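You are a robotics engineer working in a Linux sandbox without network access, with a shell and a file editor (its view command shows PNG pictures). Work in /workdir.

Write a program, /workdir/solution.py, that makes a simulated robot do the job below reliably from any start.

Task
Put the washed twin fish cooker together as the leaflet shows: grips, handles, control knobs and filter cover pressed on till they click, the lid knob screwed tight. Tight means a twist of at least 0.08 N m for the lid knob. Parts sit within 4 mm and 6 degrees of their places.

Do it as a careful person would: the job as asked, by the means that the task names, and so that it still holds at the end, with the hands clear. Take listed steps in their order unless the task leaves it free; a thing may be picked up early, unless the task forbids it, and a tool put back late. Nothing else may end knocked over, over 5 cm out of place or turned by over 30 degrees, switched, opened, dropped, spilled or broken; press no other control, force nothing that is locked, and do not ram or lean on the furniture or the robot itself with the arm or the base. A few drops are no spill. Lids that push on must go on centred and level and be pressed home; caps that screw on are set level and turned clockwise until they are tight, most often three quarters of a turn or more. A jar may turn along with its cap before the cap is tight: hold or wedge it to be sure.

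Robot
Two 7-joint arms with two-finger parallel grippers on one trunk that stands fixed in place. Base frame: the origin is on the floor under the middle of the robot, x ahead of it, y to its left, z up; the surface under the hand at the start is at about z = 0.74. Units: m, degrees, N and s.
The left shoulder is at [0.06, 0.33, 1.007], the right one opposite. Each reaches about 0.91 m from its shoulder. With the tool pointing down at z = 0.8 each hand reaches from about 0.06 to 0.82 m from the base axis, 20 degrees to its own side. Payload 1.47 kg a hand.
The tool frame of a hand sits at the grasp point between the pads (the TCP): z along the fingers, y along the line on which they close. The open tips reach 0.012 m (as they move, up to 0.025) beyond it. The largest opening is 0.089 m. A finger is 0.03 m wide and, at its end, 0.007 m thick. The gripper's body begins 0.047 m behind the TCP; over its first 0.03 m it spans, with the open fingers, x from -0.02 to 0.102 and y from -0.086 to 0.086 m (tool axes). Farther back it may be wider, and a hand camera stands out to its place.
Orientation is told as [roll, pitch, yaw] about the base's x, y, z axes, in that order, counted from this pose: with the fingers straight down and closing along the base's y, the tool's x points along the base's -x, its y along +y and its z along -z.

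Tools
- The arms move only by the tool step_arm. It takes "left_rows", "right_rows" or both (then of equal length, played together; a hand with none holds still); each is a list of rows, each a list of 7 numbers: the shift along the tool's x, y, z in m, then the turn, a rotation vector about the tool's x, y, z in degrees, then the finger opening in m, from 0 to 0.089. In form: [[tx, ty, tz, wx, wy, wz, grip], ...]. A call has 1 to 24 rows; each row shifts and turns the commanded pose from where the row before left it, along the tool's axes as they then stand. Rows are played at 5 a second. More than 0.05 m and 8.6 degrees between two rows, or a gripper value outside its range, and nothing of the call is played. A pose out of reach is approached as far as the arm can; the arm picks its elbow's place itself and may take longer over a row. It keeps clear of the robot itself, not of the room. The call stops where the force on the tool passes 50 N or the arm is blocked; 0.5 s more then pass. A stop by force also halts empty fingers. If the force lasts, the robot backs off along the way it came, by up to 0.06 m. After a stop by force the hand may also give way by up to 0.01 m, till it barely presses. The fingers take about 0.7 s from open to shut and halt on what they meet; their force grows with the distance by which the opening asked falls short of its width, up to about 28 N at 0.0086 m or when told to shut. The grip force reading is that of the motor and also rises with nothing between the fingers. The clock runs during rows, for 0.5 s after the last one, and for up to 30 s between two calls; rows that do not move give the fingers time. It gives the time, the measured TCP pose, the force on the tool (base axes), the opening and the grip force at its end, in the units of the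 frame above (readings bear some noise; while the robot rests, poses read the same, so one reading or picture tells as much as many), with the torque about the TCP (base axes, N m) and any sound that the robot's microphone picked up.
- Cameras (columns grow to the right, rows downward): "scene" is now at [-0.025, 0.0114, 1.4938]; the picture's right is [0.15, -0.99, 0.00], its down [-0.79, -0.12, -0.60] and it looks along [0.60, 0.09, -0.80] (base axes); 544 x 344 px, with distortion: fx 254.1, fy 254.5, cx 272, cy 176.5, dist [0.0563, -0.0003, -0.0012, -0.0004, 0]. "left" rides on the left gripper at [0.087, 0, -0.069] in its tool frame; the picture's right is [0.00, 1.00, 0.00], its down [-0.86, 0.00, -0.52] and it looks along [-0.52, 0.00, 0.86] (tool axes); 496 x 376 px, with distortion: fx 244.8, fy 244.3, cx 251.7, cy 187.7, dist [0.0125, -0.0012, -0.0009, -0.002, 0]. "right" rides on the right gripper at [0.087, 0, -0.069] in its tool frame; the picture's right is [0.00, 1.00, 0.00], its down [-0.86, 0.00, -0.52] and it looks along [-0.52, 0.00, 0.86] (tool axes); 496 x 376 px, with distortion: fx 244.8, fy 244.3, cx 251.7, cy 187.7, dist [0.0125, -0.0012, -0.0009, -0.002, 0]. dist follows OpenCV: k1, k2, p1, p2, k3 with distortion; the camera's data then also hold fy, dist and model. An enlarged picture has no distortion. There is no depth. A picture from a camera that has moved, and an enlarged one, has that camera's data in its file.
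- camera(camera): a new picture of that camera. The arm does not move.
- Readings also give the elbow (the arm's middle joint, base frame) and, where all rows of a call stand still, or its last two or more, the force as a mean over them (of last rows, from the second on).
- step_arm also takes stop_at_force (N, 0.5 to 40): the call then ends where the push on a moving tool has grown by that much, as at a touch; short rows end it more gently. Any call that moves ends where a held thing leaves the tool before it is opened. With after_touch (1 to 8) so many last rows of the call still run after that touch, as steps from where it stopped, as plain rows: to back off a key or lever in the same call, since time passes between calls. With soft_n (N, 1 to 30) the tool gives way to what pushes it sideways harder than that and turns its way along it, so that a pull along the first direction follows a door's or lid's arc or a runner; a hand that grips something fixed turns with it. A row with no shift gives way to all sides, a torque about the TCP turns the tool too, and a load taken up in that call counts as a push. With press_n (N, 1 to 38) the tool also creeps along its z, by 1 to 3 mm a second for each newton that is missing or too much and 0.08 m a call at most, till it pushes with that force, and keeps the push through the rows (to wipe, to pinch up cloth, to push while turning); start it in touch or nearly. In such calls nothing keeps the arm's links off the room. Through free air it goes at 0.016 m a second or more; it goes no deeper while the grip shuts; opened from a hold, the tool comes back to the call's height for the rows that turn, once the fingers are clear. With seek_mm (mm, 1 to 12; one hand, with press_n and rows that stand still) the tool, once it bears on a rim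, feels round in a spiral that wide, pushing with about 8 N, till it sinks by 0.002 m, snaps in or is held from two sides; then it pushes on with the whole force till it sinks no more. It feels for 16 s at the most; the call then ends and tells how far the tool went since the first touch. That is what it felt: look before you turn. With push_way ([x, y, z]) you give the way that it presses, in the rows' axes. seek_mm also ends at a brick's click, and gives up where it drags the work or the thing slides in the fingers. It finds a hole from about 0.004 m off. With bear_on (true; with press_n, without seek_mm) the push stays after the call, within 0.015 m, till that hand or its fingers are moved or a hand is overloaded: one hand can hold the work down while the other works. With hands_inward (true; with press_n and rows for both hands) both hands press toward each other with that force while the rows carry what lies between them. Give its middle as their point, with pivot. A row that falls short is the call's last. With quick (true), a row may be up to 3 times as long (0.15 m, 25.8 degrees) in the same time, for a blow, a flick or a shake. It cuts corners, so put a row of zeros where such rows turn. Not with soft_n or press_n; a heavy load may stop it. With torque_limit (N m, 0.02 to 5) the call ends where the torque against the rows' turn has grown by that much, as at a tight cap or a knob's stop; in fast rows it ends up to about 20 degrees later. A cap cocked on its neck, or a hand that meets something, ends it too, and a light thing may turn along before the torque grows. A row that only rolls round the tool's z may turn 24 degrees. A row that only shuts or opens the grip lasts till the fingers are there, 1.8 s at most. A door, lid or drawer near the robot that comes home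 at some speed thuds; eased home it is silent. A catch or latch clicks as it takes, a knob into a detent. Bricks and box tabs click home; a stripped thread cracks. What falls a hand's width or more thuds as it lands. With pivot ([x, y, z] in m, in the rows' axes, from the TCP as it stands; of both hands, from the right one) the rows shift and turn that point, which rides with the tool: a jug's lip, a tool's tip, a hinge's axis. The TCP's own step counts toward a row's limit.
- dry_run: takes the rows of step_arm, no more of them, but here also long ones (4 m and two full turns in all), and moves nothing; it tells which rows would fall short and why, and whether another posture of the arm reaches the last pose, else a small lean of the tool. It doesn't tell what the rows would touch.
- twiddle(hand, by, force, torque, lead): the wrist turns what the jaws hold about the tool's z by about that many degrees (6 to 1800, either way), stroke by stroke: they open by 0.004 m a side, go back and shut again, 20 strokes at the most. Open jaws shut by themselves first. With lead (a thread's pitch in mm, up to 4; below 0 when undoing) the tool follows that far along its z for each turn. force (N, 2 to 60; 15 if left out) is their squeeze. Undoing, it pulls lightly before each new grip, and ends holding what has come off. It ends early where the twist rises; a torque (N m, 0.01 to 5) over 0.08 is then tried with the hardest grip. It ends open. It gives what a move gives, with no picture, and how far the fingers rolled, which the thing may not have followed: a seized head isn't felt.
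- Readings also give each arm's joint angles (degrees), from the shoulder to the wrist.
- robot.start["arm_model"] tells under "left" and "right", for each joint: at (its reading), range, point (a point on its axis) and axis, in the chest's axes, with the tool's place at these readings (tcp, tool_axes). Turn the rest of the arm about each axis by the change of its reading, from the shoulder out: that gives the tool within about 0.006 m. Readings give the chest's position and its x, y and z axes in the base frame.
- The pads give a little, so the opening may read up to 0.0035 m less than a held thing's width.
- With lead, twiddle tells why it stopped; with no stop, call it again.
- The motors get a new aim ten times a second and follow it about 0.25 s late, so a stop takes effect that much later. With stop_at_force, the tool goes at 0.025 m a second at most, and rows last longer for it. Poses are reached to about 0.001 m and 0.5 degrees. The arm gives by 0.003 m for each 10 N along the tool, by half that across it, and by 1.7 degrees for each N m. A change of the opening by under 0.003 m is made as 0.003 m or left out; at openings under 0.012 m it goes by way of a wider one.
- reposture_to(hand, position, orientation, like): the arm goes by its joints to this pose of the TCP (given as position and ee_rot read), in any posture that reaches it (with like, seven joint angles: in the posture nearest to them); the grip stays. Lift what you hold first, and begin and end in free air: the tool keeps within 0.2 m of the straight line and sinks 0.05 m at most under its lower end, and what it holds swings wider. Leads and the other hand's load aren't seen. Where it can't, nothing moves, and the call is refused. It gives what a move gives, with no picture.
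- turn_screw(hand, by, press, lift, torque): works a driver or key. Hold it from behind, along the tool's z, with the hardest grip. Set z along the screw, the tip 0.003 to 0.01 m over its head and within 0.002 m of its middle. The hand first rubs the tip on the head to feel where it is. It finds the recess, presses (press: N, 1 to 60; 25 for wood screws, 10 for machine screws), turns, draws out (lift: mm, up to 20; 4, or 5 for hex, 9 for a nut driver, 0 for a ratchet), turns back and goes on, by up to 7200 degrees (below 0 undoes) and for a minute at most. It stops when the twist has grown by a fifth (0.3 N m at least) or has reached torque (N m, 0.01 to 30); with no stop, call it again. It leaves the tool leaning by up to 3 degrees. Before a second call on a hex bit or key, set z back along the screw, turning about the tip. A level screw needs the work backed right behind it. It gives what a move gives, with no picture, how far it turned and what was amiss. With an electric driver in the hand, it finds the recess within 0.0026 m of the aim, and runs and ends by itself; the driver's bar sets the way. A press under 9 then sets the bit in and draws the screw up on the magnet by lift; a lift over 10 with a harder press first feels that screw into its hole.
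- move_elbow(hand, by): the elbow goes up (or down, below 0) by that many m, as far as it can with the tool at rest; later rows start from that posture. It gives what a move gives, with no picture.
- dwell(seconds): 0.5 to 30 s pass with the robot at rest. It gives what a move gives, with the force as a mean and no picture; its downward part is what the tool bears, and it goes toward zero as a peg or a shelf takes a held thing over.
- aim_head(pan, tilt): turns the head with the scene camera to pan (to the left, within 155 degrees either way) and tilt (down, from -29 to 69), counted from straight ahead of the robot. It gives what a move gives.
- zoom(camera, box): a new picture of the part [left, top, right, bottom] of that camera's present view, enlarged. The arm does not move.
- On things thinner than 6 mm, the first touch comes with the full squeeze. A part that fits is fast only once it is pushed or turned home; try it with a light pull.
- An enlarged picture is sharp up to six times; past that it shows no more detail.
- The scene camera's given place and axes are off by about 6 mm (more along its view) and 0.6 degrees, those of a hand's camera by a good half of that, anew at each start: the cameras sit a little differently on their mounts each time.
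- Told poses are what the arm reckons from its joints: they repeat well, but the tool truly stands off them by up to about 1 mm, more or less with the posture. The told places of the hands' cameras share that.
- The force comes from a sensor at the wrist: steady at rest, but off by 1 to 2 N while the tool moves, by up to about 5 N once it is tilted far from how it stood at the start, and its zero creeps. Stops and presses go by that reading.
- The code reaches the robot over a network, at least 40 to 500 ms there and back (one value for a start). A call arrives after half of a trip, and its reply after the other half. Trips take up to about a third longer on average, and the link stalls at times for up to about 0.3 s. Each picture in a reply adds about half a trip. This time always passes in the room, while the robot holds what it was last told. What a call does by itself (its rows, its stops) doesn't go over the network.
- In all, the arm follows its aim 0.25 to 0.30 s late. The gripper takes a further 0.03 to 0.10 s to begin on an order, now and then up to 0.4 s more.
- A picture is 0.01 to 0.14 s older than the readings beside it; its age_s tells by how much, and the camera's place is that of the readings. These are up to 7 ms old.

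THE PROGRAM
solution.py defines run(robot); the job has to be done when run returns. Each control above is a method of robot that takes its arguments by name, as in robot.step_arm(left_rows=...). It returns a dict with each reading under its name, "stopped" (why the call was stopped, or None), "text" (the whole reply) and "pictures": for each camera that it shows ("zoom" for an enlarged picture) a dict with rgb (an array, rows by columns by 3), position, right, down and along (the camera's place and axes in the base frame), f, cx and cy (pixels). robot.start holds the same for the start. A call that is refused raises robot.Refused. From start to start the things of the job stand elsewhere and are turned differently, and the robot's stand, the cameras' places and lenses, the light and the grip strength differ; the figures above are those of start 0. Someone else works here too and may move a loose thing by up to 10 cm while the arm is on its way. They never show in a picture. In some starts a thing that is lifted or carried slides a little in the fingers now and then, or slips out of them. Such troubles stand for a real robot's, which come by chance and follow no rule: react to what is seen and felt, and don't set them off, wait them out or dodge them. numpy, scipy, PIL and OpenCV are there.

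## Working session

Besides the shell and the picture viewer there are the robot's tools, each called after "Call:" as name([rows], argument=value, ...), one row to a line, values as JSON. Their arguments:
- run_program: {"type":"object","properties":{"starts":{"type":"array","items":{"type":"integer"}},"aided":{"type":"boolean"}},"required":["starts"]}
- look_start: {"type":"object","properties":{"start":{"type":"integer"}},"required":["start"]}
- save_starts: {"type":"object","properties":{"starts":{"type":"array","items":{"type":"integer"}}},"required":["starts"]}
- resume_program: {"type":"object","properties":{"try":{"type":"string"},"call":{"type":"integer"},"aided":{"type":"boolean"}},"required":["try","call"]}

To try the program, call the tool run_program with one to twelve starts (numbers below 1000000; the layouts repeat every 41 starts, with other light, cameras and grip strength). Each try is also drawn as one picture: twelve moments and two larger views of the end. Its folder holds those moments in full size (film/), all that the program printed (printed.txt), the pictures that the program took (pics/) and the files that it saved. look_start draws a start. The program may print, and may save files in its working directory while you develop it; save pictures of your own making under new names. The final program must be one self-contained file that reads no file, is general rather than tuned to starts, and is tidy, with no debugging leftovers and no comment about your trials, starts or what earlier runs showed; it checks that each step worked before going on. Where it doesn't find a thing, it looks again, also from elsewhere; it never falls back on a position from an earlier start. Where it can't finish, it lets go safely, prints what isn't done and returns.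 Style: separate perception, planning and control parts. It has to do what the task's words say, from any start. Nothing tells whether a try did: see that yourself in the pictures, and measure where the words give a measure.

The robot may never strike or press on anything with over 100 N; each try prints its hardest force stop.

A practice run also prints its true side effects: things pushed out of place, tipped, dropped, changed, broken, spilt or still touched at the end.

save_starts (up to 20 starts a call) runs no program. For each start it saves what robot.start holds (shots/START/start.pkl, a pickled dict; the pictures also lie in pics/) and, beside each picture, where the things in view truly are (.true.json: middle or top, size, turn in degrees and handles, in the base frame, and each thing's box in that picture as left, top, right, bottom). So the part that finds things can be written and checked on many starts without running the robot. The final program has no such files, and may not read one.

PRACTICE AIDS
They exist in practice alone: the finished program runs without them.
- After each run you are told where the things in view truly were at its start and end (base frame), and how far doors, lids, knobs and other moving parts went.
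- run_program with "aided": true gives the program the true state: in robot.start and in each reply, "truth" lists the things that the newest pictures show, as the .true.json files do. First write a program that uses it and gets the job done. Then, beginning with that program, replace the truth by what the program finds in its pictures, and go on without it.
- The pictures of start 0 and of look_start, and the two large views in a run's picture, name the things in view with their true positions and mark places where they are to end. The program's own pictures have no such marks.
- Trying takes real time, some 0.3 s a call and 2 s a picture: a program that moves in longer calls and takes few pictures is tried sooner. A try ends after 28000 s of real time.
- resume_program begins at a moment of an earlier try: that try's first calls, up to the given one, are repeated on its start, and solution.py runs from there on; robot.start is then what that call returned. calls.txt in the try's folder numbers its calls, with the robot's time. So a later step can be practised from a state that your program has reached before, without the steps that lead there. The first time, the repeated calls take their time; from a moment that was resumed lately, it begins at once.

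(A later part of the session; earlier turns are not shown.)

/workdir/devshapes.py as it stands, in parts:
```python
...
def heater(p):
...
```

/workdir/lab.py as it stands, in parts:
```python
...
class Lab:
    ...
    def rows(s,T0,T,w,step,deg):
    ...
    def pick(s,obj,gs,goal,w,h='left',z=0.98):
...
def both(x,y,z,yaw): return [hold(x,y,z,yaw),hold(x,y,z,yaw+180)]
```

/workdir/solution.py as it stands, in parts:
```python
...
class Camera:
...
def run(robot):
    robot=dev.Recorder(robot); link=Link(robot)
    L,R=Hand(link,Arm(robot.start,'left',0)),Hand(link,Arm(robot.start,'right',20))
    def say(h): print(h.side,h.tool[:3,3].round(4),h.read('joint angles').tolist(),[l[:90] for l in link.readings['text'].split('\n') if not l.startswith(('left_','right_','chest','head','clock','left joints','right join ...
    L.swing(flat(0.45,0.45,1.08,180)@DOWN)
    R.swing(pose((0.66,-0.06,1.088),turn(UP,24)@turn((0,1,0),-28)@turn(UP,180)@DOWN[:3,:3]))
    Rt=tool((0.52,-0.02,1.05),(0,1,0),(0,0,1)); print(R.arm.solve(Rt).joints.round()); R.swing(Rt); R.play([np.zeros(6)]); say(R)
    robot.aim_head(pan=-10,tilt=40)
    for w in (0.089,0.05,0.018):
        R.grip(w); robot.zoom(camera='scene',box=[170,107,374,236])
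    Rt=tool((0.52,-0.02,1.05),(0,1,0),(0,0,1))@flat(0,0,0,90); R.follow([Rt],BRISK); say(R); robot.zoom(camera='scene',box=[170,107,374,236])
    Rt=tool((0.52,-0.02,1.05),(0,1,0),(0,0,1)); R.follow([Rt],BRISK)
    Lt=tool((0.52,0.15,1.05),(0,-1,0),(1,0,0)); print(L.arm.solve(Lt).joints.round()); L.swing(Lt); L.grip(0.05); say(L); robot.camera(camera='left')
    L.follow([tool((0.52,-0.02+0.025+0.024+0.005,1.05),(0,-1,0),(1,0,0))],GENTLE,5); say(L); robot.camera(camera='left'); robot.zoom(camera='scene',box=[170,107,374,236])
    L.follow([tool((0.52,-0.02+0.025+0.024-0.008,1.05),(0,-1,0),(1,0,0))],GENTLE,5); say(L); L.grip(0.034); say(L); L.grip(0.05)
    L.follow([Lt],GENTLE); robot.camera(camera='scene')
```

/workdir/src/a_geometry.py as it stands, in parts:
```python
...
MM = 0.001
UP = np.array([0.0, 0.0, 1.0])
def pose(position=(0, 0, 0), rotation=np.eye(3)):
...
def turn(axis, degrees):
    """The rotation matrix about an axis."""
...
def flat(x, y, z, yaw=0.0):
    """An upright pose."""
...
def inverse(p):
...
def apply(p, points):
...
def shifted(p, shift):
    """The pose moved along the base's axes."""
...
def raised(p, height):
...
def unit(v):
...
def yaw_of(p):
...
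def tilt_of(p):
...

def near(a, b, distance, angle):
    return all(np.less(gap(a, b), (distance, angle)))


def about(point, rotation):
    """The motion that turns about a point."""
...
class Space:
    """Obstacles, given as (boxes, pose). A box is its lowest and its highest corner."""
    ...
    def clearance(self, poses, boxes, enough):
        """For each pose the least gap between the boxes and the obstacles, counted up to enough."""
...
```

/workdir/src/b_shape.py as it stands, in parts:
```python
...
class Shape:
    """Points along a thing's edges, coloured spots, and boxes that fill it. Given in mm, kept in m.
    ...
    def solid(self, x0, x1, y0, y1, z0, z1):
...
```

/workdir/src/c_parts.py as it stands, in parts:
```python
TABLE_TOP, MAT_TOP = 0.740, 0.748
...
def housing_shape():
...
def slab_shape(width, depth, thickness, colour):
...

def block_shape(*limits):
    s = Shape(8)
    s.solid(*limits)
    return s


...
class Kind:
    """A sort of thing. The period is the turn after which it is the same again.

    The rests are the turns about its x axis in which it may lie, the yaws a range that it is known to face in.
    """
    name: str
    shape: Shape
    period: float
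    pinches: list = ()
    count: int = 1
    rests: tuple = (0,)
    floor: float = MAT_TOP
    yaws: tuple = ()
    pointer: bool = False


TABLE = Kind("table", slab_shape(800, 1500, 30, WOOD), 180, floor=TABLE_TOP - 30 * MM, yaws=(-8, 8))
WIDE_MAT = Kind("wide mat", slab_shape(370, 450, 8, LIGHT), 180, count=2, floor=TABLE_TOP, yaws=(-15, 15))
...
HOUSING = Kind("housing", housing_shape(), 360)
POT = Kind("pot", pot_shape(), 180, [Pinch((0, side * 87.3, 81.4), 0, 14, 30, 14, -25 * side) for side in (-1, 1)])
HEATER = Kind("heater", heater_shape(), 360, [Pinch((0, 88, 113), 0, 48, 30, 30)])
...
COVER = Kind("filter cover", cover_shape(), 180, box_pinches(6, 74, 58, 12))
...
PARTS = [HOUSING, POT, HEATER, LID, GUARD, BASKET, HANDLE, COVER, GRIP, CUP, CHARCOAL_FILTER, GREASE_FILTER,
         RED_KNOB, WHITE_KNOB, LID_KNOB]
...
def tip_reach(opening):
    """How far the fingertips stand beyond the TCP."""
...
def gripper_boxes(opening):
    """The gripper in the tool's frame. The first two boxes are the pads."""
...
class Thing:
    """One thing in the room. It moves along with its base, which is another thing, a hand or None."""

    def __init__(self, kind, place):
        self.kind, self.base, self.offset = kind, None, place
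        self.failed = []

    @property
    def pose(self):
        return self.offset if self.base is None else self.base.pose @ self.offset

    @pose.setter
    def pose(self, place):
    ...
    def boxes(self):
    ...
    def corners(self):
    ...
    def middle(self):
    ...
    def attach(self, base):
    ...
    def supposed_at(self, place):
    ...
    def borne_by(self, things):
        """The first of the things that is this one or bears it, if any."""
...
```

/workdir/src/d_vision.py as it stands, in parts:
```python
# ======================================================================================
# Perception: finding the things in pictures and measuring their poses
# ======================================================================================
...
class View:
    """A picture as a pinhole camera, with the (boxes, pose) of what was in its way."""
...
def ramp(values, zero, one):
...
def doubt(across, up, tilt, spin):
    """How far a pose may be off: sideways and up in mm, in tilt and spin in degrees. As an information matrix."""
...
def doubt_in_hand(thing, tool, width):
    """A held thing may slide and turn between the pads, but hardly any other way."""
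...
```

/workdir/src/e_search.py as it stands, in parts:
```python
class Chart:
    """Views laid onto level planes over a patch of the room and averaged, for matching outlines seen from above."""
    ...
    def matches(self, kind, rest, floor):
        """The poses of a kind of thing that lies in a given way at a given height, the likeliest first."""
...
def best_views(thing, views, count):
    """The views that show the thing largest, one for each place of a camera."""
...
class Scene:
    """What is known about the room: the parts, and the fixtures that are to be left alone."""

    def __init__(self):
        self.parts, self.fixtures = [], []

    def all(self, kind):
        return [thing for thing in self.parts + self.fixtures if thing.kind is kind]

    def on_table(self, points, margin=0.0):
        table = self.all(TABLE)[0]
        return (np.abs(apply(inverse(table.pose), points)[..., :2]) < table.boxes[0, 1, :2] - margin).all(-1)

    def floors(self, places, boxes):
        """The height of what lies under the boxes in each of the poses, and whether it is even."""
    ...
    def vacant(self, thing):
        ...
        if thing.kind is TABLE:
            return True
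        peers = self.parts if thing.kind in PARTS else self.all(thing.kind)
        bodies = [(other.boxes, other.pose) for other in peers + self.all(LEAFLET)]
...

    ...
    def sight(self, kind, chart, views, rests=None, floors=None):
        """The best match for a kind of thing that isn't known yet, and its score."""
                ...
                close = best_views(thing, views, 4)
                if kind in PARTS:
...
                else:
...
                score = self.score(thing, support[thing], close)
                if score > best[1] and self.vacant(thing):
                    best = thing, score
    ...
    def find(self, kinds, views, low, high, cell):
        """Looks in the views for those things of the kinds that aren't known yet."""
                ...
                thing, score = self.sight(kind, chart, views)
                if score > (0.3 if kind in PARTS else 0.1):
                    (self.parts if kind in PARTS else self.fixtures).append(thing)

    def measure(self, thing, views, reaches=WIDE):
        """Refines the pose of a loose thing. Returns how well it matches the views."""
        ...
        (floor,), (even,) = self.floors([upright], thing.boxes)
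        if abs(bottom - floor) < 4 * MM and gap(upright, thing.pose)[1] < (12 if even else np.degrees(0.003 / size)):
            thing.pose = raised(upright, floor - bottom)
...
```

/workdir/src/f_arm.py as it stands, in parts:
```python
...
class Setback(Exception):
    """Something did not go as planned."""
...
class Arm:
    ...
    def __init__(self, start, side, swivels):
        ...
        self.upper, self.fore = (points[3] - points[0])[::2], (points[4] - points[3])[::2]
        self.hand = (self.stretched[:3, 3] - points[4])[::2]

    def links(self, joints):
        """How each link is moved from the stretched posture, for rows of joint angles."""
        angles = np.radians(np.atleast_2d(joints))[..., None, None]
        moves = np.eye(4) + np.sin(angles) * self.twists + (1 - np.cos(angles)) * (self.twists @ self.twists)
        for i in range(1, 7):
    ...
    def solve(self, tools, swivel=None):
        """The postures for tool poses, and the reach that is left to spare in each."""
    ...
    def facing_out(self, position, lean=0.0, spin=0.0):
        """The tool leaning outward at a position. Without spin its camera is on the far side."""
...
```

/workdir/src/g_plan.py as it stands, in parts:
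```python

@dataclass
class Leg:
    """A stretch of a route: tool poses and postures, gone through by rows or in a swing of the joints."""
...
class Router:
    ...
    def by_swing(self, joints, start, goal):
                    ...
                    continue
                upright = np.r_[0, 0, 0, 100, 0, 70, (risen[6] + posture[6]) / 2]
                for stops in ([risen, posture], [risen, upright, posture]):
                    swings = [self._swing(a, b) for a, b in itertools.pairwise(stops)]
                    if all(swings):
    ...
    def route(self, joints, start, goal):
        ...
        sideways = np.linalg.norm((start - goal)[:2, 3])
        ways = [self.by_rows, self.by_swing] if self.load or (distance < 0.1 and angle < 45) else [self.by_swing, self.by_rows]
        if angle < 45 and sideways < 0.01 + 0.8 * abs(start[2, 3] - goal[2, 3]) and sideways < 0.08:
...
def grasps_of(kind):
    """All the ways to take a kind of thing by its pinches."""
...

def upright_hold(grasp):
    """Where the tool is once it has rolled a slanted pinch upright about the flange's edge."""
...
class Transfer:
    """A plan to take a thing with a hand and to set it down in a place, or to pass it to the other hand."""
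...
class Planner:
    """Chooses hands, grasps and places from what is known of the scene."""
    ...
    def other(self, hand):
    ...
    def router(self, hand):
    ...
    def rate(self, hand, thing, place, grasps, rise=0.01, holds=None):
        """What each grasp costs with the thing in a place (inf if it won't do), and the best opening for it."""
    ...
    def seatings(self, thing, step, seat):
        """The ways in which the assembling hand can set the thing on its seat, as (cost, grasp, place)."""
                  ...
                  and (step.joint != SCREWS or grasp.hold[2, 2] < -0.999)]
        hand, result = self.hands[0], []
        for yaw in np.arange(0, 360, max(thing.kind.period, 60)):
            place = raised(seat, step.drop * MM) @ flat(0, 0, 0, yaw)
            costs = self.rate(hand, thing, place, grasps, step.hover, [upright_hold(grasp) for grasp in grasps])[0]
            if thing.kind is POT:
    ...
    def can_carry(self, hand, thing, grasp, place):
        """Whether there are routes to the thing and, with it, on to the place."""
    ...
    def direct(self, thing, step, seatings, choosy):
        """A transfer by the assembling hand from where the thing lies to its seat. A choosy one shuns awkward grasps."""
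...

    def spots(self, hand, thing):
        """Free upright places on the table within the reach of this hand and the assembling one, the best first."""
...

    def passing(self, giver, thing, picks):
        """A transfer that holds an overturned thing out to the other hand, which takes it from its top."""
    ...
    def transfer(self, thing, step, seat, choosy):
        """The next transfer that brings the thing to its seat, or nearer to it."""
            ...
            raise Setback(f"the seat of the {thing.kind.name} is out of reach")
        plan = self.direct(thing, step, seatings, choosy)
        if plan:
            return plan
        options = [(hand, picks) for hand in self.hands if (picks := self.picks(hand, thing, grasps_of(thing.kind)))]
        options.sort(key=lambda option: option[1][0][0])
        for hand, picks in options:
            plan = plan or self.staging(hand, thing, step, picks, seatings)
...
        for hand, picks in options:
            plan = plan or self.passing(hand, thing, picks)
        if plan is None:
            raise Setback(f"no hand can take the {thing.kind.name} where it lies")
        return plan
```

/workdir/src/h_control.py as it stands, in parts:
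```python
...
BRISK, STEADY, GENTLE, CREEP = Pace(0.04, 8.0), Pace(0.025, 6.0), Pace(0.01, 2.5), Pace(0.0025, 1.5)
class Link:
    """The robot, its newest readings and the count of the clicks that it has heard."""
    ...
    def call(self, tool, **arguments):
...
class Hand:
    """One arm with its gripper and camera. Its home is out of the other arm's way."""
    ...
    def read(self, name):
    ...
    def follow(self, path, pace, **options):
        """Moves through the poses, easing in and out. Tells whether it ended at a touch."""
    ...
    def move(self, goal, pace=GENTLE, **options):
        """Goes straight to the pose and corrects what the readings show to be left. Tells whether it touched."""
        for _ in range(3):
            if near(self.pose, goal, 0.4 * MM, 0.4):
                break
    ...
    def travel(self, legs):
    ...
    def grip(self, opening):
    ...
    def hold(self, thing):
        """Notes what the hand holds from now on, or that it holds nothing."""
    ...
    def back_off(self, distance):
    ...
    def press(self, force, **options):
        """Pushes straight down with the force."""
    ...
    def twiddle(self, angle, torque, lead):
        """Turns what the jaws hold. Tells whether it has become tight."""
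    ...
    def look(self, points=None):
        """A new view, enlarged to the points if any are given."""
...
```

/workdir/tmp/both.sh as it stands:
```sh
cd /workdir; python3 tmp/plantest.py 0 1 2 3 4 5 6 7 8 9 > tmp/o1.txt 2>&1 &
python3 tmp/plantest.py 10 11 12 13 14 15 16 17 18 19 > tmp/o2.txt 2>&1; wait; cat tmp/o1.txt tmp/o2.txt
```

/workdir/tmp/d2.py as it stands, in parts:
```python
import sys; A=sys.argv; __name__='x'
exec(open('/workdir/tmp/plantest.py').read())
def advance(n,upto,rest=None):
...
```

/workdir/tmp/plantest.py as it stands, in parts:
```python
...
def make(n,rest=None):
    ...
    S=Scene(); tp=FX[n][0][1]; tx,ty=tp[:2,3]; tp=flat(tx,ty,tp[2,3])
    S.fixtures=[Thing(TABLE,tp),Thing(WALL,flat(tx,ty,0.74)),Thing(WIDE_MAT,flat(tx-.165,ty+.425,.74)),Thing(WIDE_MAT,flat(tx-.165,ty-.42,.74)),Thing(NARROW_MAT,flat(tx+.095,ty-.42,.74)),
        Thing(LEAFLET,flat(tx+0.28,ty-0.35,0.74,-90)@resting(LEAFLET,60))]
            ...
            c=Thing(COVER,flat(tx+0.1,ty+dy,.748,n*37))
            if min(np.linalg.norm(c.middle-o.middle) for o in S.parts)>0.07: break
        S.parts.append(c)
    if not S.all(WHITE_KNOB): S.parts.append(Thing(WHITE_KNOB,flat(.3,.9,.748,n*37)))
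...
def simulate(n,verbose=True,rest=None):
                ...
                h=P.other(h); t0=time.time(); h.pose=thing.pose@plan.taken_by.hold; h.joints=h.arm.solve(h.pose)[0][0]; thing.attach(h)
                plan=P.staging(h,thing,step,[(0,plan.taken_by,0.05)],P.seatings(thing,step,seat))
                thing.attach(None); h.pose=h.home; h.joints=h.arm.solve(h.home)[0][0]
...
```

```bash
cd /workdir && sed -i 's/^def near(a, b/def alike(a, b/' src/a_geometry.py && sed -i 's/near(self.pose/alike(self.pose/' src/h_control.py && python3 - <<'EOF'
s=open('/workdir/src/c_parts.py').read()
s=s.replace("    pointer: bool = False\n","    pointer: bool = False\n    fixed: bool = False\n")
old=s[s.index('TABLE = Kind('):s.index('POT = Kind(')]
new='''TABLE = Kind("table", slab_shape(800, 1500, 30, WOOD), 180, floor=TABLE_TOP - 30 * MM, yaws=(-8, 8), fixed=True)
WIDE_MAT = Kind("wide mat", slab_shape(370, 450, 8, LIGHT), 180, count=2, floor=TABLE_TOP, yaws=(-15, 15), fixed=True)
NARROW_MAT = Kind("narrow mat", slab_shape(109, 439, 8, BLUE), 180, floor=TABLE_TOP, yaws=(-15, 15), fixed=True)
LEAFLET = Kind("leaflet", slab_shape(420, 297, 2, LIGHT), 360, rests=(60,), floor=TABLE_TOP, yaws=(-130, -50), fixed=True)
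WALL = Kind("wall", block_shape((-1500, 1500, -1000, -750, -710, 1500), (400, 650, -1000, 1500, -710, 1500)), 360)
UNSEEN = Kind("unseen things", block_shape((-400, 400, -750, 750, 30, 210), (220, 400, -750, 750, 210, 300)), 360)
STAND = Kind("heater stand", block_shape((-68, 68, 61, 115, 0, 64)), 360)
HOUSING = Kind("housing", housing_shape(), 360, floor=TABLE_TOP)
'''
s=s.replace(old,new)
s=s.replace('''def block_shape(*limits):
    s = Shape(8)
    s.solid(*limits)
    return s
''','''def block_shape(*boxes):
    s = Shape(8)
    for box in boxes:
        s.solid(*box)
    return s
''')
s=s.replace("        self.failed = []\n","        self.seat, self.failed = None, []\n")
s=s.replace('''It moves along with its base, which is another thing, a hand or None."""''','''It moves along with its base, which is another thing, a hand or None.

    Its seat is where it belongs in the frame of its base, once it has been mounted.
    """''')
s+='''

def merged(thing, riders):
    """One kind for a thing together with what is mounted on it."""
    shape = Shape(0)
    for rider in riders:
        part, place = rider.kind.shape, inverse(thing.pose) @ rider.pose
        ways = (part.rows[:, 3:12].reshape(-1, 3) @ place[:3, :3].T).reshape(-1, 9)
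        shape.rows = np.vstack([shape.rows, np.c_[apply(place, part.rows[:, :3]), ways, part.rows[:, 12:]]])
        shape.boxes = np.vstack([shape.boxes, np.sort(apply(place, part.boxes), 1)])
    return Kind(thing.kind.name, shape, 360, floor=thing.kind.floor)
'''
open('/workdir/src/c_parts.py','w').write(s)

s=open('/workdir/src/e_search.py').read()
s=s.replace("self.parts if thing.kind in PARTS else self.all(thing.kind)","self.all(thing.kind) if thing.kind.fixed else self.parts")
s=s.replace('''                if kind in PARTS:
                    support = fit({thing: doubt(6, 6, np.degrees(0.008 / size), 8)}, close, self.parts, (8, *WIDE[:-1]))
                else:
                    support = fit({thing: doubt(15, 0.3, 0.05, 3)}, close, self.parts, (14, 12, 9, 6, 4, 3))
''','''                if kind.fixed:
                    support = fit({thing: doubt(15, 0.3, 0.05, 3)}, close, self.parts, (14, 12, 9, 6, 4, 3))
                else:
                    support = fit({thing: doubt(6, 6, np.degrees(0.008 / size), 8)}, close, self.parts, (8, *WIDE[:-1]))
''')
s=s.replace('''                if score > (0.3 if kind in PARTS else 0.1):
                    (self.parts if kind in PARTS else self.fixtures).append(thing)
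''','''                if score > (0.1 if kind.fixed else 0.3):
                    (self.fixtures if kind.fixed else self.parts).append(thing)
''')
s=s.replace('''        if abs(bottom - floor) < 4 * MM and''','''        if not even and bottom < TABLE_TOP + 3 * MM:
            floor = TABLE_TOP
        if abs(bottom - floor) < 4 * MM and''')
s+='''
    def refind(self, thing, views, radius):
        """Measures a thing, and looks around it in case that it has been moved. Returns how well it matches."""
        score, everything = self.measure(thing, views), self.parts
        riders = [part for part in self.parts if part.borne_by([thing])]
        size = np.ptp(thing.boxes[..., :2])
        chart = Chart([view for view in views if view.whole], thing.middle[:2] - radius - size,
                      thing.middle[:2] + radius + size, 3 * MM if size + radius > 0.2 else 2 * MM)
        self.parts = [part for part in everything if part not in riders]
        rival, rival_score = self.sight(merged(thing, riders) if len(riders) > 1 else thing.kind, chart, views)
        self.parts = everything
        if rival_score > max(score + 0.1, 0.3):
            thing.pose = rival.pose
            score = self.measure(thing, views)
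        return score

    def gauge(self, views, base, part=None, part_doubt=None, reaches=WIDE):
        """Refines the poses of the cooker, of a base in it and of a part at it. Returns the share found of each."""
        mine = {part: part_doubt} if part else {}
        support = fit({base.root: doubt(4, 0.2, 0.05, 2)} | mine, views, self.parts, reaches)
        if base.base:
            apart = fit({base.root: doubt(1, 0.2, 0.05, 0.5), base: doubt(3, 0.5, 0.5, 2)} | mine, views, self.parts, WIDE[2:])
            support = apart | {base.root: support[base.root]}
        return support
'''
open('/workdir/src/e_search.py','w').write(s)

s=open('/workdir/src/g_plan.py').read()
old=s[s.index("    def spots(self"):s.index("    def passing(self")]
new='''    def spots(self, hand, thing, rest):
        """Free places on the table within the reach of this hand and the assembling one, the best first."""
        reaches = [self.hands[0].arm.shoulder[:2], hand.arm.shoulder[:2]]
        grid = [point for point in itertools.product(np.arange(0.2, 0.76, 0.025), np.arange(-0.4, 0.9, 0.025))
                if all(0.26 < np.linalg.norm(point - shoulder) < 0.7 for shoulder in reaches)]
        places = np.array([flat(x, y, MAT_TOP, 0) for x, y in grid])[:, None] @ np.array(
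            [flat(0, 0, 0, yaw) for yaw in range(0, 360, 30)])
        points = apply(rest, corners(thing.boxes).reshape(-1, 3))
        places, outline = places.reshape(-1, 4, 4), np.array([[points.min(0), points.max(0)]])
        standing = Space([(other.boxes, other.pose) for other in self.scene.parts + self.scene.fixtures
                          if not other.borne_by([thing]) and other.corners[:, 2].max() > MAT_TOP + 4 * MM])
        room = standing.clearance(places, outline, 0.05)
        feet = corners(outline)[0] @ places[:, :3, :3].transpose(0, 2, 1) + places[:, None, :3, 3]
        free = (room > 0.012) & self.scene.on_table(feet, 0.015).all(1)
        places, room = places[free], room[free]
        if not len(places):
            return places
        places[:, 2, 3], even = self.scene.floors(places, outline + 0.01 * np.array([[-1], [1]]))
        places = places @ rest
        costs = (3 * np.linalg.norm(places[:, :2, 3] - thing.middle[:2], axis=1) + 2 * ramp(room, 0.05, 0.01)
                 + ~even * 0.15 / np.ptp(outline[..., :2]) - 0.08 * (places[:, :3, :3] * thing.pose[:3, :3]).sum((1, 2))
                 + sum(2 * ramp(np.linalg.norm(places[:, :2, 3] - shoulder, axis=1), 0.58, 0.7) for shoulder in reaches))
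        return places[np.argsort(costs)]

    def staging(self, hand, thing, picks, rest, onward, leads_on=lambda: True):
        """A transfer that lays the thing down in the given rest where the assembling hand has an onward grasp."""
        picks = [pick for pick in picks if (rest @ pick[1].hold)[2, 2] < -0.3][:80]
        grasps, tries = [pick[1] for pick in picks], 0
        for place in self.spots(hand, thing, rest)[:500] if picks else ():
            costs = self.rate(hand, thing, place, grasps)[0] + [pick[0] for pick in picks]
            if not np.isfinite(costs.min()) or self.rate(self.hands[0], thing, place, onward)[0].min() > 2.5:
                continue
            _, grasp, opening = picks[costs.argmin()]
            if self.can_carry(hand, thing, grasp, raised(place, 0.02)):
                with thing.supposed_at(place):
                    if leads_on():
                        return Transfer(hand, grasp, opening, place)
            tries += 1
            if tries > 25:
                break
        return None

    def standing(self, hand, thing, picks, step, seatings):
        """A transfer that stands the thing upright where the assembling hand can take it to its seat."""
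        return self.staging(hand, thing, picks, np.eye(4), list({way[1]: 0 for way in seatings})[:30],
                            lambda: self.direct(thing, step, seatings, True))

    def shifting(self, hand, thing, picks):
        """A transfer that lays a toppled thing where it can be taken from its top."""
        rest = pose(-UP * (corners(thing.boxes) @ thing.pose[2, :3]).min(), thing.pose[:3, :3])
        onward = [grasp for grasp in grasps_of(thing.kind) if grasp.hold[2, 2] < -0.75 and (rest @ grasp.hold)[2, 2] < -0.7]
        return self.staging(hand, thing, picks, rest, onward) if onward and tilt_of(rest) > 30 else None

'''
s=s.replace(old,new)
old=s[s.index("        plan = self.direct(thing, step, seatings, choosy)"):]
new='''        plan = self.direct(thing, step, seatings, choosy)
        if plan:
            return plan
        options = [(hand, picks) for hand in self.hands if (picks := self.picks(hand, thing, grasps_of(thing.kind)))]
        options.sort(key=lambda option: option[1][0][0])
        for hand, picks in options:
            plan = plan or self.standing(hand, thing, picks, step, seatings)
        plan = plan or self.direct(thing, step, seatings, False)
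        for way, (hand, picks) in itertools.product((self.shifting, self.passing), options):
            plan = plan or way(hand, thing, picks)
        if plan is None:
            raise Setback(f"no hand can take the {thing.kind.name} where it lies")
        return plan
'''
s=s.replace(old,new)
s=s.replace("if self.load or (distance < 0.1 and angle < 45) else","if self.load or distance < 0.1 else")
s=s.replace('''                upright = np.r_[0, 0, 0, 100, 0, 70, (risen[6] + posture[6]) / 2]
                for stops in ([risen, posture], [risen, upright, posture]):
''','''                vias = [np.r_[via[:6], (risen[6] + posture[6]) / 2] for via in self.arm.vias]
                for stops in [[risen, posture]] + [[risen, via, posture] for via in vias]:
''')
open('/workdir/src/g_plan.py','w').write(s)
s=open('/workdir/src/f_arm.py').read()
s=s.replace('''        self.hand = (self.stretched[:3, 3] - points[4])[::2]
''','''        self.hand = (self.stretched[:3, 3] - points[4])[::2]
        inward = -np.sign(self.shoulder[1])
        halts = [self.facing_out(self.shoulder + (ahead, inward * aside, 0.12), 25)
                 for ahead, aside in ((0.42, 0.1), (0.38, 0.28), (0.55, 0.2))]
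        self.vias = [np.array([0, 0, 0, 100, 0, 70, 0]), *self.solve(halts)[0]]
''')
open('/workdir/src/f_arm.py','w').write(s)
s=open('/workdir/tmp/plantest.py').read()
s=s.replace("P.staging(h,thing,step,[(0,plan.taken_by,0.05)],","P.standing(h,thing,[(0,plan.taken_by,0.05)],step,").replace("Thing(WALL,flat(tx,ty,0.74))","Thing(WALL,tp)")
s=s.replace("            if min(np.linalg.norm(c.middle-o.middle) for o in S.parts)>0.07: break\n","            if min(np.linalg.norm(c.middle-o.middle) for o in S.parts)>0.085: break\n        else: c=Thing(COVER,flat(tx+0.2,ty-0.1,.74,0))\n")
open('/workdir/tmp/plantest.py','w').write(s)
EOF
python3 tmp/plantest.py 2 10 11
```

```text
2   no route to lid knob
2 housing [0.63 0.27] 168 L lL L L L L L rL L L L lL L rL rL rlL rL
10   !! filter cover no hand can take the filter cover where it lies [0.803 0.046 0.74 ] 0.4
10 housing [0.54 0.17] 175 L L lL L L L L lL L L L rL L rL rL plL !
11   !! filter cover no hand can take the filter cover where it lies [0.784 0.176 0.74 ] 0.6
11 housing [0.54 0.29] -162 L lL L L L L L L L L L L L rL rL rL !
```

```bash
cd /workdir && cat > src/i_job.py <<'EOF'


# ======================================================================================
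# The job
# ======================================================================================


class Crew:
    """The two hands, what is known of the room, and moves along planned routes."""

    def __init__(self, robot):
        self.link, self.scene = Link(robot), Scene()
        self.left = Hand(self.link, "left", (0, 15, -15), (0.41, 0.29, 0.15), 20)
        self.right = Hand(self.link, "right", (20, 35, 5), (0.44, 0.09, 0.55), 90)
        self.planner = Planner(self.scene, [self.left, self.right])

    def route(self, hand, goal):
        legs = self.planner.router(hand).route(hand.joints, hand.pose, goal)
        if not legs:
            raise Setback(f"the {hand.side} hand has no safe route")
        return legs

    def go(self, hand, goal):
        hand.travel(self.route(hand, goal))

    def park(self, hand):
        if not alike(hand.pose, hand.home, 0.01, 5):
            self.go(hand, hand.home)

    def make_way_for(self, hand):
        self.park(self.planner.other(hand))


class Lookout:
    """Takes the cameras to where they can see, and keeps the scene up to date."""

    EYES = {"right": [(0.70, -0.04), (0.68, -0.30), (0.42, -0.26)],
            "left": [(0.42, 0.04), (0.62, 0.25), (0.38, 0.50), (0.60, 0.64), (0.44, 0.78)]}
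    EYE_HEIGHT = 1.19
    AREA = (0.1, -0.65), (1.0, 1.05)

    def __init__(self, crew):
        self.crew, self.scene = crew, crew.scene

    def head_view(self, picture=None):
        picture = picture or self.crew.link.picture("scene")
        return View(picture, Camera(picture, np.eye(4)), np.eye(4))

    def find_table(self):
        views = [self.head_view(self.crew.link.readings["pictures"]["scene"])]
        for pan in (0, -20, 20, 0):
            self.scene.find([TABLE], views, (0, -1), (1.4, 1.4), 6 * MM)
            for table in self.scene.all(TABLE):
                self.scene.fixtures += [Thing(WALL, table.pose), Thing(UNSEEN, table.pose)]
                return
            self.crew.link.call("aim_head", pan=pan, tilt=50)
            views.append(self.head_view())
        raise Setback("the table can't be made out")

    def view_from(self, hand, eye):
        """Views straight down from a point, if the hand's camera can get there."""
        tool = hand.arm.facing_out(eye, 28)
        try:
            self.crew.go(hand, shifted(tool, eye - apply(tool, hand.camera.mount[:3, 3])))
        except Setback:
            return []
        hand.grip(0)
        return [hand.look(), hand.look(eye * (1, 1, 0) + TABLE_TOP * UP + 0.19 * np.array([(1, 0, 0), (-1, 0, 0)]))]

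    def sweep(self, shift=(0, 0, 0)):
        """Views of the whole table."""
        views = []
        for hand in (self.crew.right, self.crew.left):
            self.crew.make_way_for(hand)
            for eye in self.EYES[hand.side]:
                views += self.view_from(hand, np.array([*eye, self.EYE_HEIGHT]) + shift)
        return views

    def survey(self):
        """Finds everything on the table and calibrates the hands' cameras on it."""
        scene, views = self.scene, []
        self.find_table()
        for shift in ((0, 0, 0), (-0.05, 0.06, -0.06), (0.04, 0.1, -0.04)):
            views += self.sweep(shift)
            scene.find(PARTS, views, *self.AREA, 3 * MM)
            if all(len(scene.all(kind)) == kind.count for kind in PARTS):
                break
        if not scene.all(HOUSING):
            raise Setback("the housing can't be found")
        overview = [view for view in views if view.whole] + [self.head_view()]
        scene.find([WIDE_MAT, NARROW_MAT], overview, (0, -0.8), (1.1, 1.2), 5 * MM)
        scene.find([LEAFLET], overview, (0.55, -0.8), (1.3, 1.2), 5 * MM)
        scene.fixtures = [thing for thing in scene.fixtures if thing.kind is not UNSEEN]
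        self.calibrate(views)
        scene.fixtures += [Thing(STAND, heater.pose) for heater in scene.all(HEATER)]

    def calibrate(self, views):
        """Adds views of the housing from all round, and fits the cameras' mounts along with the parts."""
        hand, housing = self.crew.left, self.scene.all(HOUSING)[0]
        for spin in (-120, -40, 40, 120):
            self.crew.go(hand, hand.arm.facing_out(housing.pose[:3, 3] + 0.22 * UP, 8, spin))
            views.append(hand.look())
        housing.pose = flat(*housing.pose[:2, 3], TABLE_TOP, yaw_of(housing.pose))
        doubts = {part: doubt(5, 4, np.degrees(0.005 / np.ptp(part.boxes[..., :2])), 5) for part in self.scene.parts}
        fit(doubts | {housing: doubt(5, 0.2, 0.05, 3)}, views, self.scene.parts, WIDE, (hand.camera, self.crew.right.camera))
        for part in self.scene.parts:
            self.scene.measure(part, best_views(part, views, 4), NARROW)

    def check_on(self, hand, thing):
        """Looks for a thing from where the hand is, then from higher up, then all over the table."""
        score = self.scene.refind(thing, [hand.look(), hand.look(thing.corners)], 0.12)
        if score < Scene.SURE and not hand.load:
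            eye = np.r_[thing.middle[:2], self.EYE_HEIGHT - 0.06]
            views = self.view_from(hand, eye + 0.05 * unit((hand.arm.shoulder - eye) * (1, 1, 0)))
            score = self.scene.refind(thing, views, 0.2) if views else score
            if score < Scene.SURE:
                score = self.scene.refind(thing, self.sweep(), 0.6)
        if score < Scene.SURE:
            raise Setback(f"the {thing.kind.name} can't be found")
        return score


class Fitter:
    """Takes the parts to their seats and fastens them."""

    def __init__(self, crew, lookout):
        self.crew, self.lookout, self.scene, self.planner = crew, lookout, crew.scene, crew.planner
        self.mounted, self.fallback = [], None

    def mount(self, step):
        """Does one step of the leaflet."""
        base = [thing for thing in self.scene.all(HOUSING) + self.mounted if thing.kind is step.base][step.which]
        loose = [thing for thing in self.scene.all(step.part) if thing not in self.mounted]
        if not loose:
            raise Setback(f"the {step.part.name} can't be found")
        thing = min(loose, key=lambda thing: np.linalg.norm(thing.middle - self.crew.left.arm.shoulder))
        moves = setbacks = 0
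        while thing not in self.mounted:
            try:
                if moves > 8:
                    raise Setback(f"the {thing.kind.name} doesn't get to its seat")
                moves += self.advance(thing, step, base, moves < 2)
            except Setback:
                setbacks += 1
                self.recover()
                if setbacks > 5:
                    raise
                self.look_again(thing)

    def advance(self, thing, step, base, choosy):
        """Makes one transfer, unless the thing isn't where the plan has it."""
        seat = base.pose @ pose(np.array(step.seat) * MM)
        plan = self.planner.transfer(thing, step, seat, choosy)
        thing.seat = inverse(base.pose) @ raised(plan.place, -step.drop * MM)
        if not self.take(plan, thing):
            return 0.3
        if plan.taken_by:
            plan = self.pass_on(plan, thing, step, seat)
        if plan.final:
            self.install(plan, thing, step, base)
        else:
            self.put_down(plan, thing)
        return 1

    def recover(self):
        """Leaves both hands empty and clear, with what they held back where it came from."""
        for hand in self.planner.hands:
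            if hand.load and self.holds(self.fallback):
                with contextlib.suppress(Setback):
                    self.put_down(self.fallback, hand.load)
            if hand.load:
                hand.grip(hand.width + 0.012)
                hand.hold(None)
            if hand.pose[2, 3] < 0.95:
                with contextlib.suppress(Setback):
                    hand.move(hand.pose @ pose((0, 0, -0.03)), GENTLE, stop_at_force=10)

    def look_again(self, thing):
        if thing.base is None:
            hand = min(self.planner.hands, key=lambda hand: np.linalg.norm(thing.middle - hand.arm.shoulder))
            self.crew.make_way_for(hand)
            self.lookout.view_from(hand, np.r_[thing.middle[:2], 1.13])
            with contextlib.suppress(Setback):
                self.lookout.check_on(hand, thing)

    @staticmethod
    def holds(plan):
        """Whether the fingers are as far apart as the grasp is wide."""
        return -min(4 * MM, plan.grasp.width / 2) < plan.hand.width - plan.grasp.width < 3 * MM

    def take(self, plan, thing):
        """Grips the thing. False if it isn't where the plan has it."""
        hand, planned = plan.hand, thing.pose
        hover = plan.grasp.hold @ pose((0, 0, -Planner.HOVER))
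        self.crew.make_way_for(hand)
        hand.travel(self.crew.route(hand, planned @ hover)[:-1])
        above = hand.pose
        score = self.lookout.check_on(hand, thing)
        if not (alike(thing.pose, planned, 6 * MM, 8) and alike(hand.pose, above, 0.01, 5)):
            return False
        hand.grip(plan.opening)
        planned = thing.pose
        self.crew.go(hand, planned @ hover)
        if self.scene.measure(thing, [hand.look(thing.corners)]) < 0.5 * score or not alike(thing.pose, planned, 5 * MM, 12):
            raise Setback(f"the {thing.kind.name} isn't where it was")
        hand.move(thing.pose @ hover)
        self.close_on(plan, thing)
        self.fallback = Transfer(hand, plan.grasp, plan.opening, thing.pose)
        return True

    def close_on(self, plan, thing):
        hand, goal = plan.hand, thing.pose @ plan.grasp.hold
        hand.move(goal, GENTLE, stop_at_force=6)
        if alike(hand.pose, goal, 3 * MM, 3):
            hand.grip(0)
            if self.holds(plan):
                return hand.hold(thing)
            hand.grip(plan.opening)
        thing.failed.append(plan.grasp.hold)
        raise Setback(f"the fingers missed the {thing.kind.name}")

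    def check_load(self, plan, thing, view):
        """Measures how the thing sits in the fingers."""
        if not self.holds(plan):
            raise Setback(f"the {thing.kind.name} has slipped")
        return fit({thing: doubt_in_hand(thing, plan.hand.pose, plan.hand.width)}, [view], self.scene.parts, WIDE)[thing]

    def release(self, plan, thing, base=None):
        hand = plan.hand
        hand.grip(min(plan.opening, plan.grasp.width + 8 * MM))
        hand.hold(None)
        thing.attach(base)
        hand.back_off(Planner.HOVER)

    def put_down(self, plan, thing):
        hand = plan.hand
        self.crew.go(hand, raised(plan.place, 0.02) @ inverse(thing.offset))
        self.check_load(plan, thing, hand.look(thing.corners))
        hand.move(raised(plan.place, 0.012) @ inverse(thing.offset), GENTLE, stop_at_force=5)
        if not hand.move(raised(hand.pose, -0.025), CREEP, stop_at_force=4):
            raise Setback(f"nothing bears the {thing.kind.name}")
        self.release(plan, thing)
        thing.pose = pose((*thing.pose[:2, 3], plan.place[2, 3]), plan.place[:3, :3])
        thing.failed.clear()

    def pass_on(self, plan, thing, step, seat):
        """Passes the thing to the other hand. Returns that hand's transfer."""
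        giver, taker, take = plan.hand, self.planner.other(plan.hand), plan.taken_by
        taking = Transfer(taker, take, take.width + 0.012, plan.place)
        self.crew.go(giver, plan.place @ inverse(thing.offset))
        self.check_load(plan, thing, giver.look(thing.corners))
        taker.grip(taking.opening)
        for back in (0.1, Planner.HOVER):
            self.crew.go(taker, thing.pose @ take.hold @ pose((0, 0, -back)))
            view = taker.look(thing.corners)
            view.blockers.append((gripper_boxes(giver.width), giver.pose))
            fit({thing: doubt(2, 2, 2, 2)}, [view], self.scene.parts, WIDE)
        taker.move(thing.pose @ take.hold @ pose((0, 0, -Planner.HOVER)))
        self.close_on(taking, thing)
        giver.grip(plan.grasp.width + 0.012)
        giver.hold(None)
        giver.back_off(0.1)
        self.crew.park(giver)
        picks = [(0, take, taking.opening)]
        self.fallback = self.planner.standing(taker, thing, picks, step, self.planner.seatings(thing, step, seat))
        if not self.fallback:
            raise Setback(f"there is no room to stand the {thing.kind.name}")
        return self.fallback

    def install(self, plan, thing, step, base):
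        hand, clicks = plan.hand, self.crew.link.clicks
        self.bring(plan, thing, step, base)
        self.land(plan, thing, step, base)
        if step.joint == SCREWS:
            self.screw(plan, thing, base)
        elif step.joint == CLICKS:
            self.click(plan, thing, base, clicks)
        elif not step.drop:
            self.centre(hand, thing, base, thing)
        if hand.load:
            self.release(plan, thing, base)
        self.inspect(hand, thing, step, base)
        self.mounted.append(thing)

    def aim(self, plan, thing, base, height):
        """Looks at the held thing and its base. Returns the tool's pose that has the thing at a height over its seat."""
        hand = plan.hand
        if not self.holds(plan):
            raise Setback(f"the {thing.kind.name} has slipped")
        view = hand.look(np.vstack([base.corners, thing.corners]))
        if self.scene.gauge([view], base, thing, doubt_in_hand(thing, hand.pose, hand.width))[base.root] < 0.15:
            self.lookout.check_on(hand, base.root)
        return raised(base.pose @ thing.seat, height) @ inverse(thing.offset)

    def bring(self, plan, thing, step, base):
        """Carries the thing to just over its seat."""
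        hand, height = plan.hand, step.hover + step.drop * MM
        goal = raised(base.pose @ thing.seat, height) @ inverse(thing.offset)
        for _ in range(3):
            *before, descent = self.crew.route(hand, goal)
            hand.travel(before)
            planned, goal = goal, self.aim(plan, thing, base, height)
            if alike(goal, planned, 0.01, 6):
                break
        path = goal @ inverse(planned) @ descent.tools
        hand.move(path[0])
        if hand.follow(path, GENTLE, stop_at_force=6):
            raise Setback(f"the {thing.kind.name} met something on its way in")
        if plan.grasp.pinch.slant:
            place = thing.pose
            hand.follow(place @ rolled_holds(plan.grasp), GENTLE)
            thing.pose = place

    def land(self, plan, thing, step, base):
        """Lines the thing up and lowers it till it bears."""
        hand, slanted = plan.hand, bool(plan.grasp.pinch.slant)
        for attempt in range(3):
            for _ in range(0 if slanted else 3):
                goal = self.aim(plan, thing, base, step.hover + step.drop * MM)
                settled = alike(hand.pose, goal, 0.7 * MM, 1)
                hand.move(goal, GENTLE, stop_at_force=6)
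                if settled:
                    break
            depth = thing.pose[2, 3] - (base.pose @ thing.seat)[2, 3]
            hand.move(raised(hand.pose, -depth - 4 * MM), CREEP, stop_at_force=7 if slanted else 4)
            if self.is_in(plan, thing, step, base):
                return
            if attempt:
                hand.press(8, seek_mm=5)
                if self.is_in(plan, thing, step, base):
                    return
            hand.move(raised(hand.pose, 0.01), GENTLE)
        raise Setback(f"the {thing.kind.name} doesn't go in")

    def is_in(self, plan, thing, step, base):
        """Whether the held thing has passed the pins or the rim at the entry of its seat."""
        return thing.pose[2, 3] - (base.pose @ thing.seat)[2, 3] < (step.entry - max(2, 0.35 * (step.entry - step.drop))) * MM

    def centre(self, hand, thing, base, held):
        """Shifts a thing that lies in the cooker to the middle of its seat, by the part that the hand holds."""
        for _ in range(3):
            self.scene.gauge([hand.look()], base, thing, doubt(3, 1.5, 1, 2))
            seat = base.pose @ thing.seat
            now, goal = (flat(*place[:2, 3], 0, yaw_of(place)) for place in (thing.pose, seat))
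            if alike(now, goal, 1.0 * MM, 1):
                break
            before = hand.pose
            hand.move(goal @ inverse(now) @ before, CREEP, stop_at_force=6)
            if held is not thing:
                thing.pose = hand.pose @ inverse(before) @ thing.pose

    def click(self, plan, thing, base, clicks):
        """Presses the thing till it clicks: in the grip at first, then with the fingertips."""
        hand, link = plan.hand, self.crew.link
        for force in (24, 28):
            if link.clicks == clicks:
                hand.press(force, soft_n=2)
        if link.clicks > clicks:
            hand.hold(None)
            thing.attach(base)
            thing.offset = thing.seat
            if base.base:
                self.centre(hand, base, base.base, thing)
            return self.release(plan, thing, base)
        self.release(plan, thing)
        pinch = plan.grasp.pinch
        top = apply(base.pose @ thing.seat, (np.array(pinch.centre) + pinch.height / 2 * UP) * MM)
        tool = pose(top, hand.pose[:3, :3]) @ pose((0, 0, -tip_reach(0)))
        hand.grip(0)
        hand.move(raised(tool, 0.015))
        hand.move(raised(tool, -0.003), CREEP, stop_at_force=4)
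        for force in (28, 36):
            if link.clicks == clicks:
                hand.press(force, soft_n=2)
        hand.move(raised(tool, Planner.HOVER))
        if link.clicks == clicks:
            raise Setback(f"the {thing.kind.name} doesn't click")
        thing.attach(base)

    def screw(self, plan, thing, base):
        """Turns the thing clockwise till it is tight and down on its seat."""
        hand = plan.hand
        hand.press(4)
        tight = any(hand.twiddle(720, 0.15, 1.0) for _ in range(4))
        if not tight or thing.pose[2, 3] - (base.pose @ thing.seat)[2, 3] > 2.5 * MM:
            raise Setback(f"the {thing.kind.name} doesn't get tight on its seat")

    def inspect(self, hand, thing, step, base):
        """Checks that the thing that has been let go sits in its seat."""
        thing.offset = thing.seat
        view = hand.look(np.vstack([base.corners, thing.corners]))
        support = self.scene.gauge([view], base, thing, doubt(3, 1, 1.5, 3))[thing]
        if step.joint == RESTS and (support < 0.15 or not alike(thing.offset, thing.seat, 3 * MM, 4)):
            thing.attach(None)
            raise Setback(f"the {thing.kind.name} doesn't sit in its seat")


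def run(robot):
    crew = Crew(robot)
    lookout = Lookout(crew)
    fitter = Fitter(crew, lookout)
    try:
        lookout.survey()
        for step in STEPS:
            fitter.mount(step)
    except (Setback, robot.Refused) as trouble:
        fitter.recover()
        print(f"Stopped: {trouble}. Not mounted:", ", ".join(step.part.name for step in STEPS[len(fitter.mounted):]))
    for hand in (crew.left, crew.right):
        with contextlib.suppress(Setback):
            crew.park(hand)
EOF
python3 - <<'EOF'
s=open('/workdir/src/g_plan.py').read()
old=s[s.index("def upright_hold"):s.index("@dataclass\nclass Transfer")]
new='''def rolled_holds(grasp):
    """The holds that the tool passes through as it rolls a slanted pinch upright about the flange's edge."""
    edge = np.array([0, np.sign(grasp.pinch.centre[1]) * 103, 98]) * MM
    return np.array([about(edge, turn((1, 0, 0), -angle)) @ grasp.hold for angle in np.linspace(0, grasp.pinch.slant, 6)])


'''
s=s.replace(old,new).replace("[upright_hold(grasp) for grasp in grasps])[0]","holds)[0]")
s=s.replace("        hand, result = self.hands[0], []\n","        holds = [rolled_holds(grasp)[-1] if grasp.pinch.slant else grasp.hold for grasp in grasps]\n        hand, result = self.hands[0], []\n")
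open('/workdir/src/g_plan.py','w').write(s)
s=open('/workdir/src/e_search.py').read()
s=s.replace('''to be left alone."""

''','''to be left alone."""

    SURE = 0.3

''').replace("(0.1 if kind.fixed else 0.3)","(0.1 if kind.fixed else self.SURE)").replace("max(score + 0.1, 0.3)","max(score + 0.1, self.SURE)")
open('/workdir/src/e_search.py','w').write(s)
EOF
```

```text
(no output)
```

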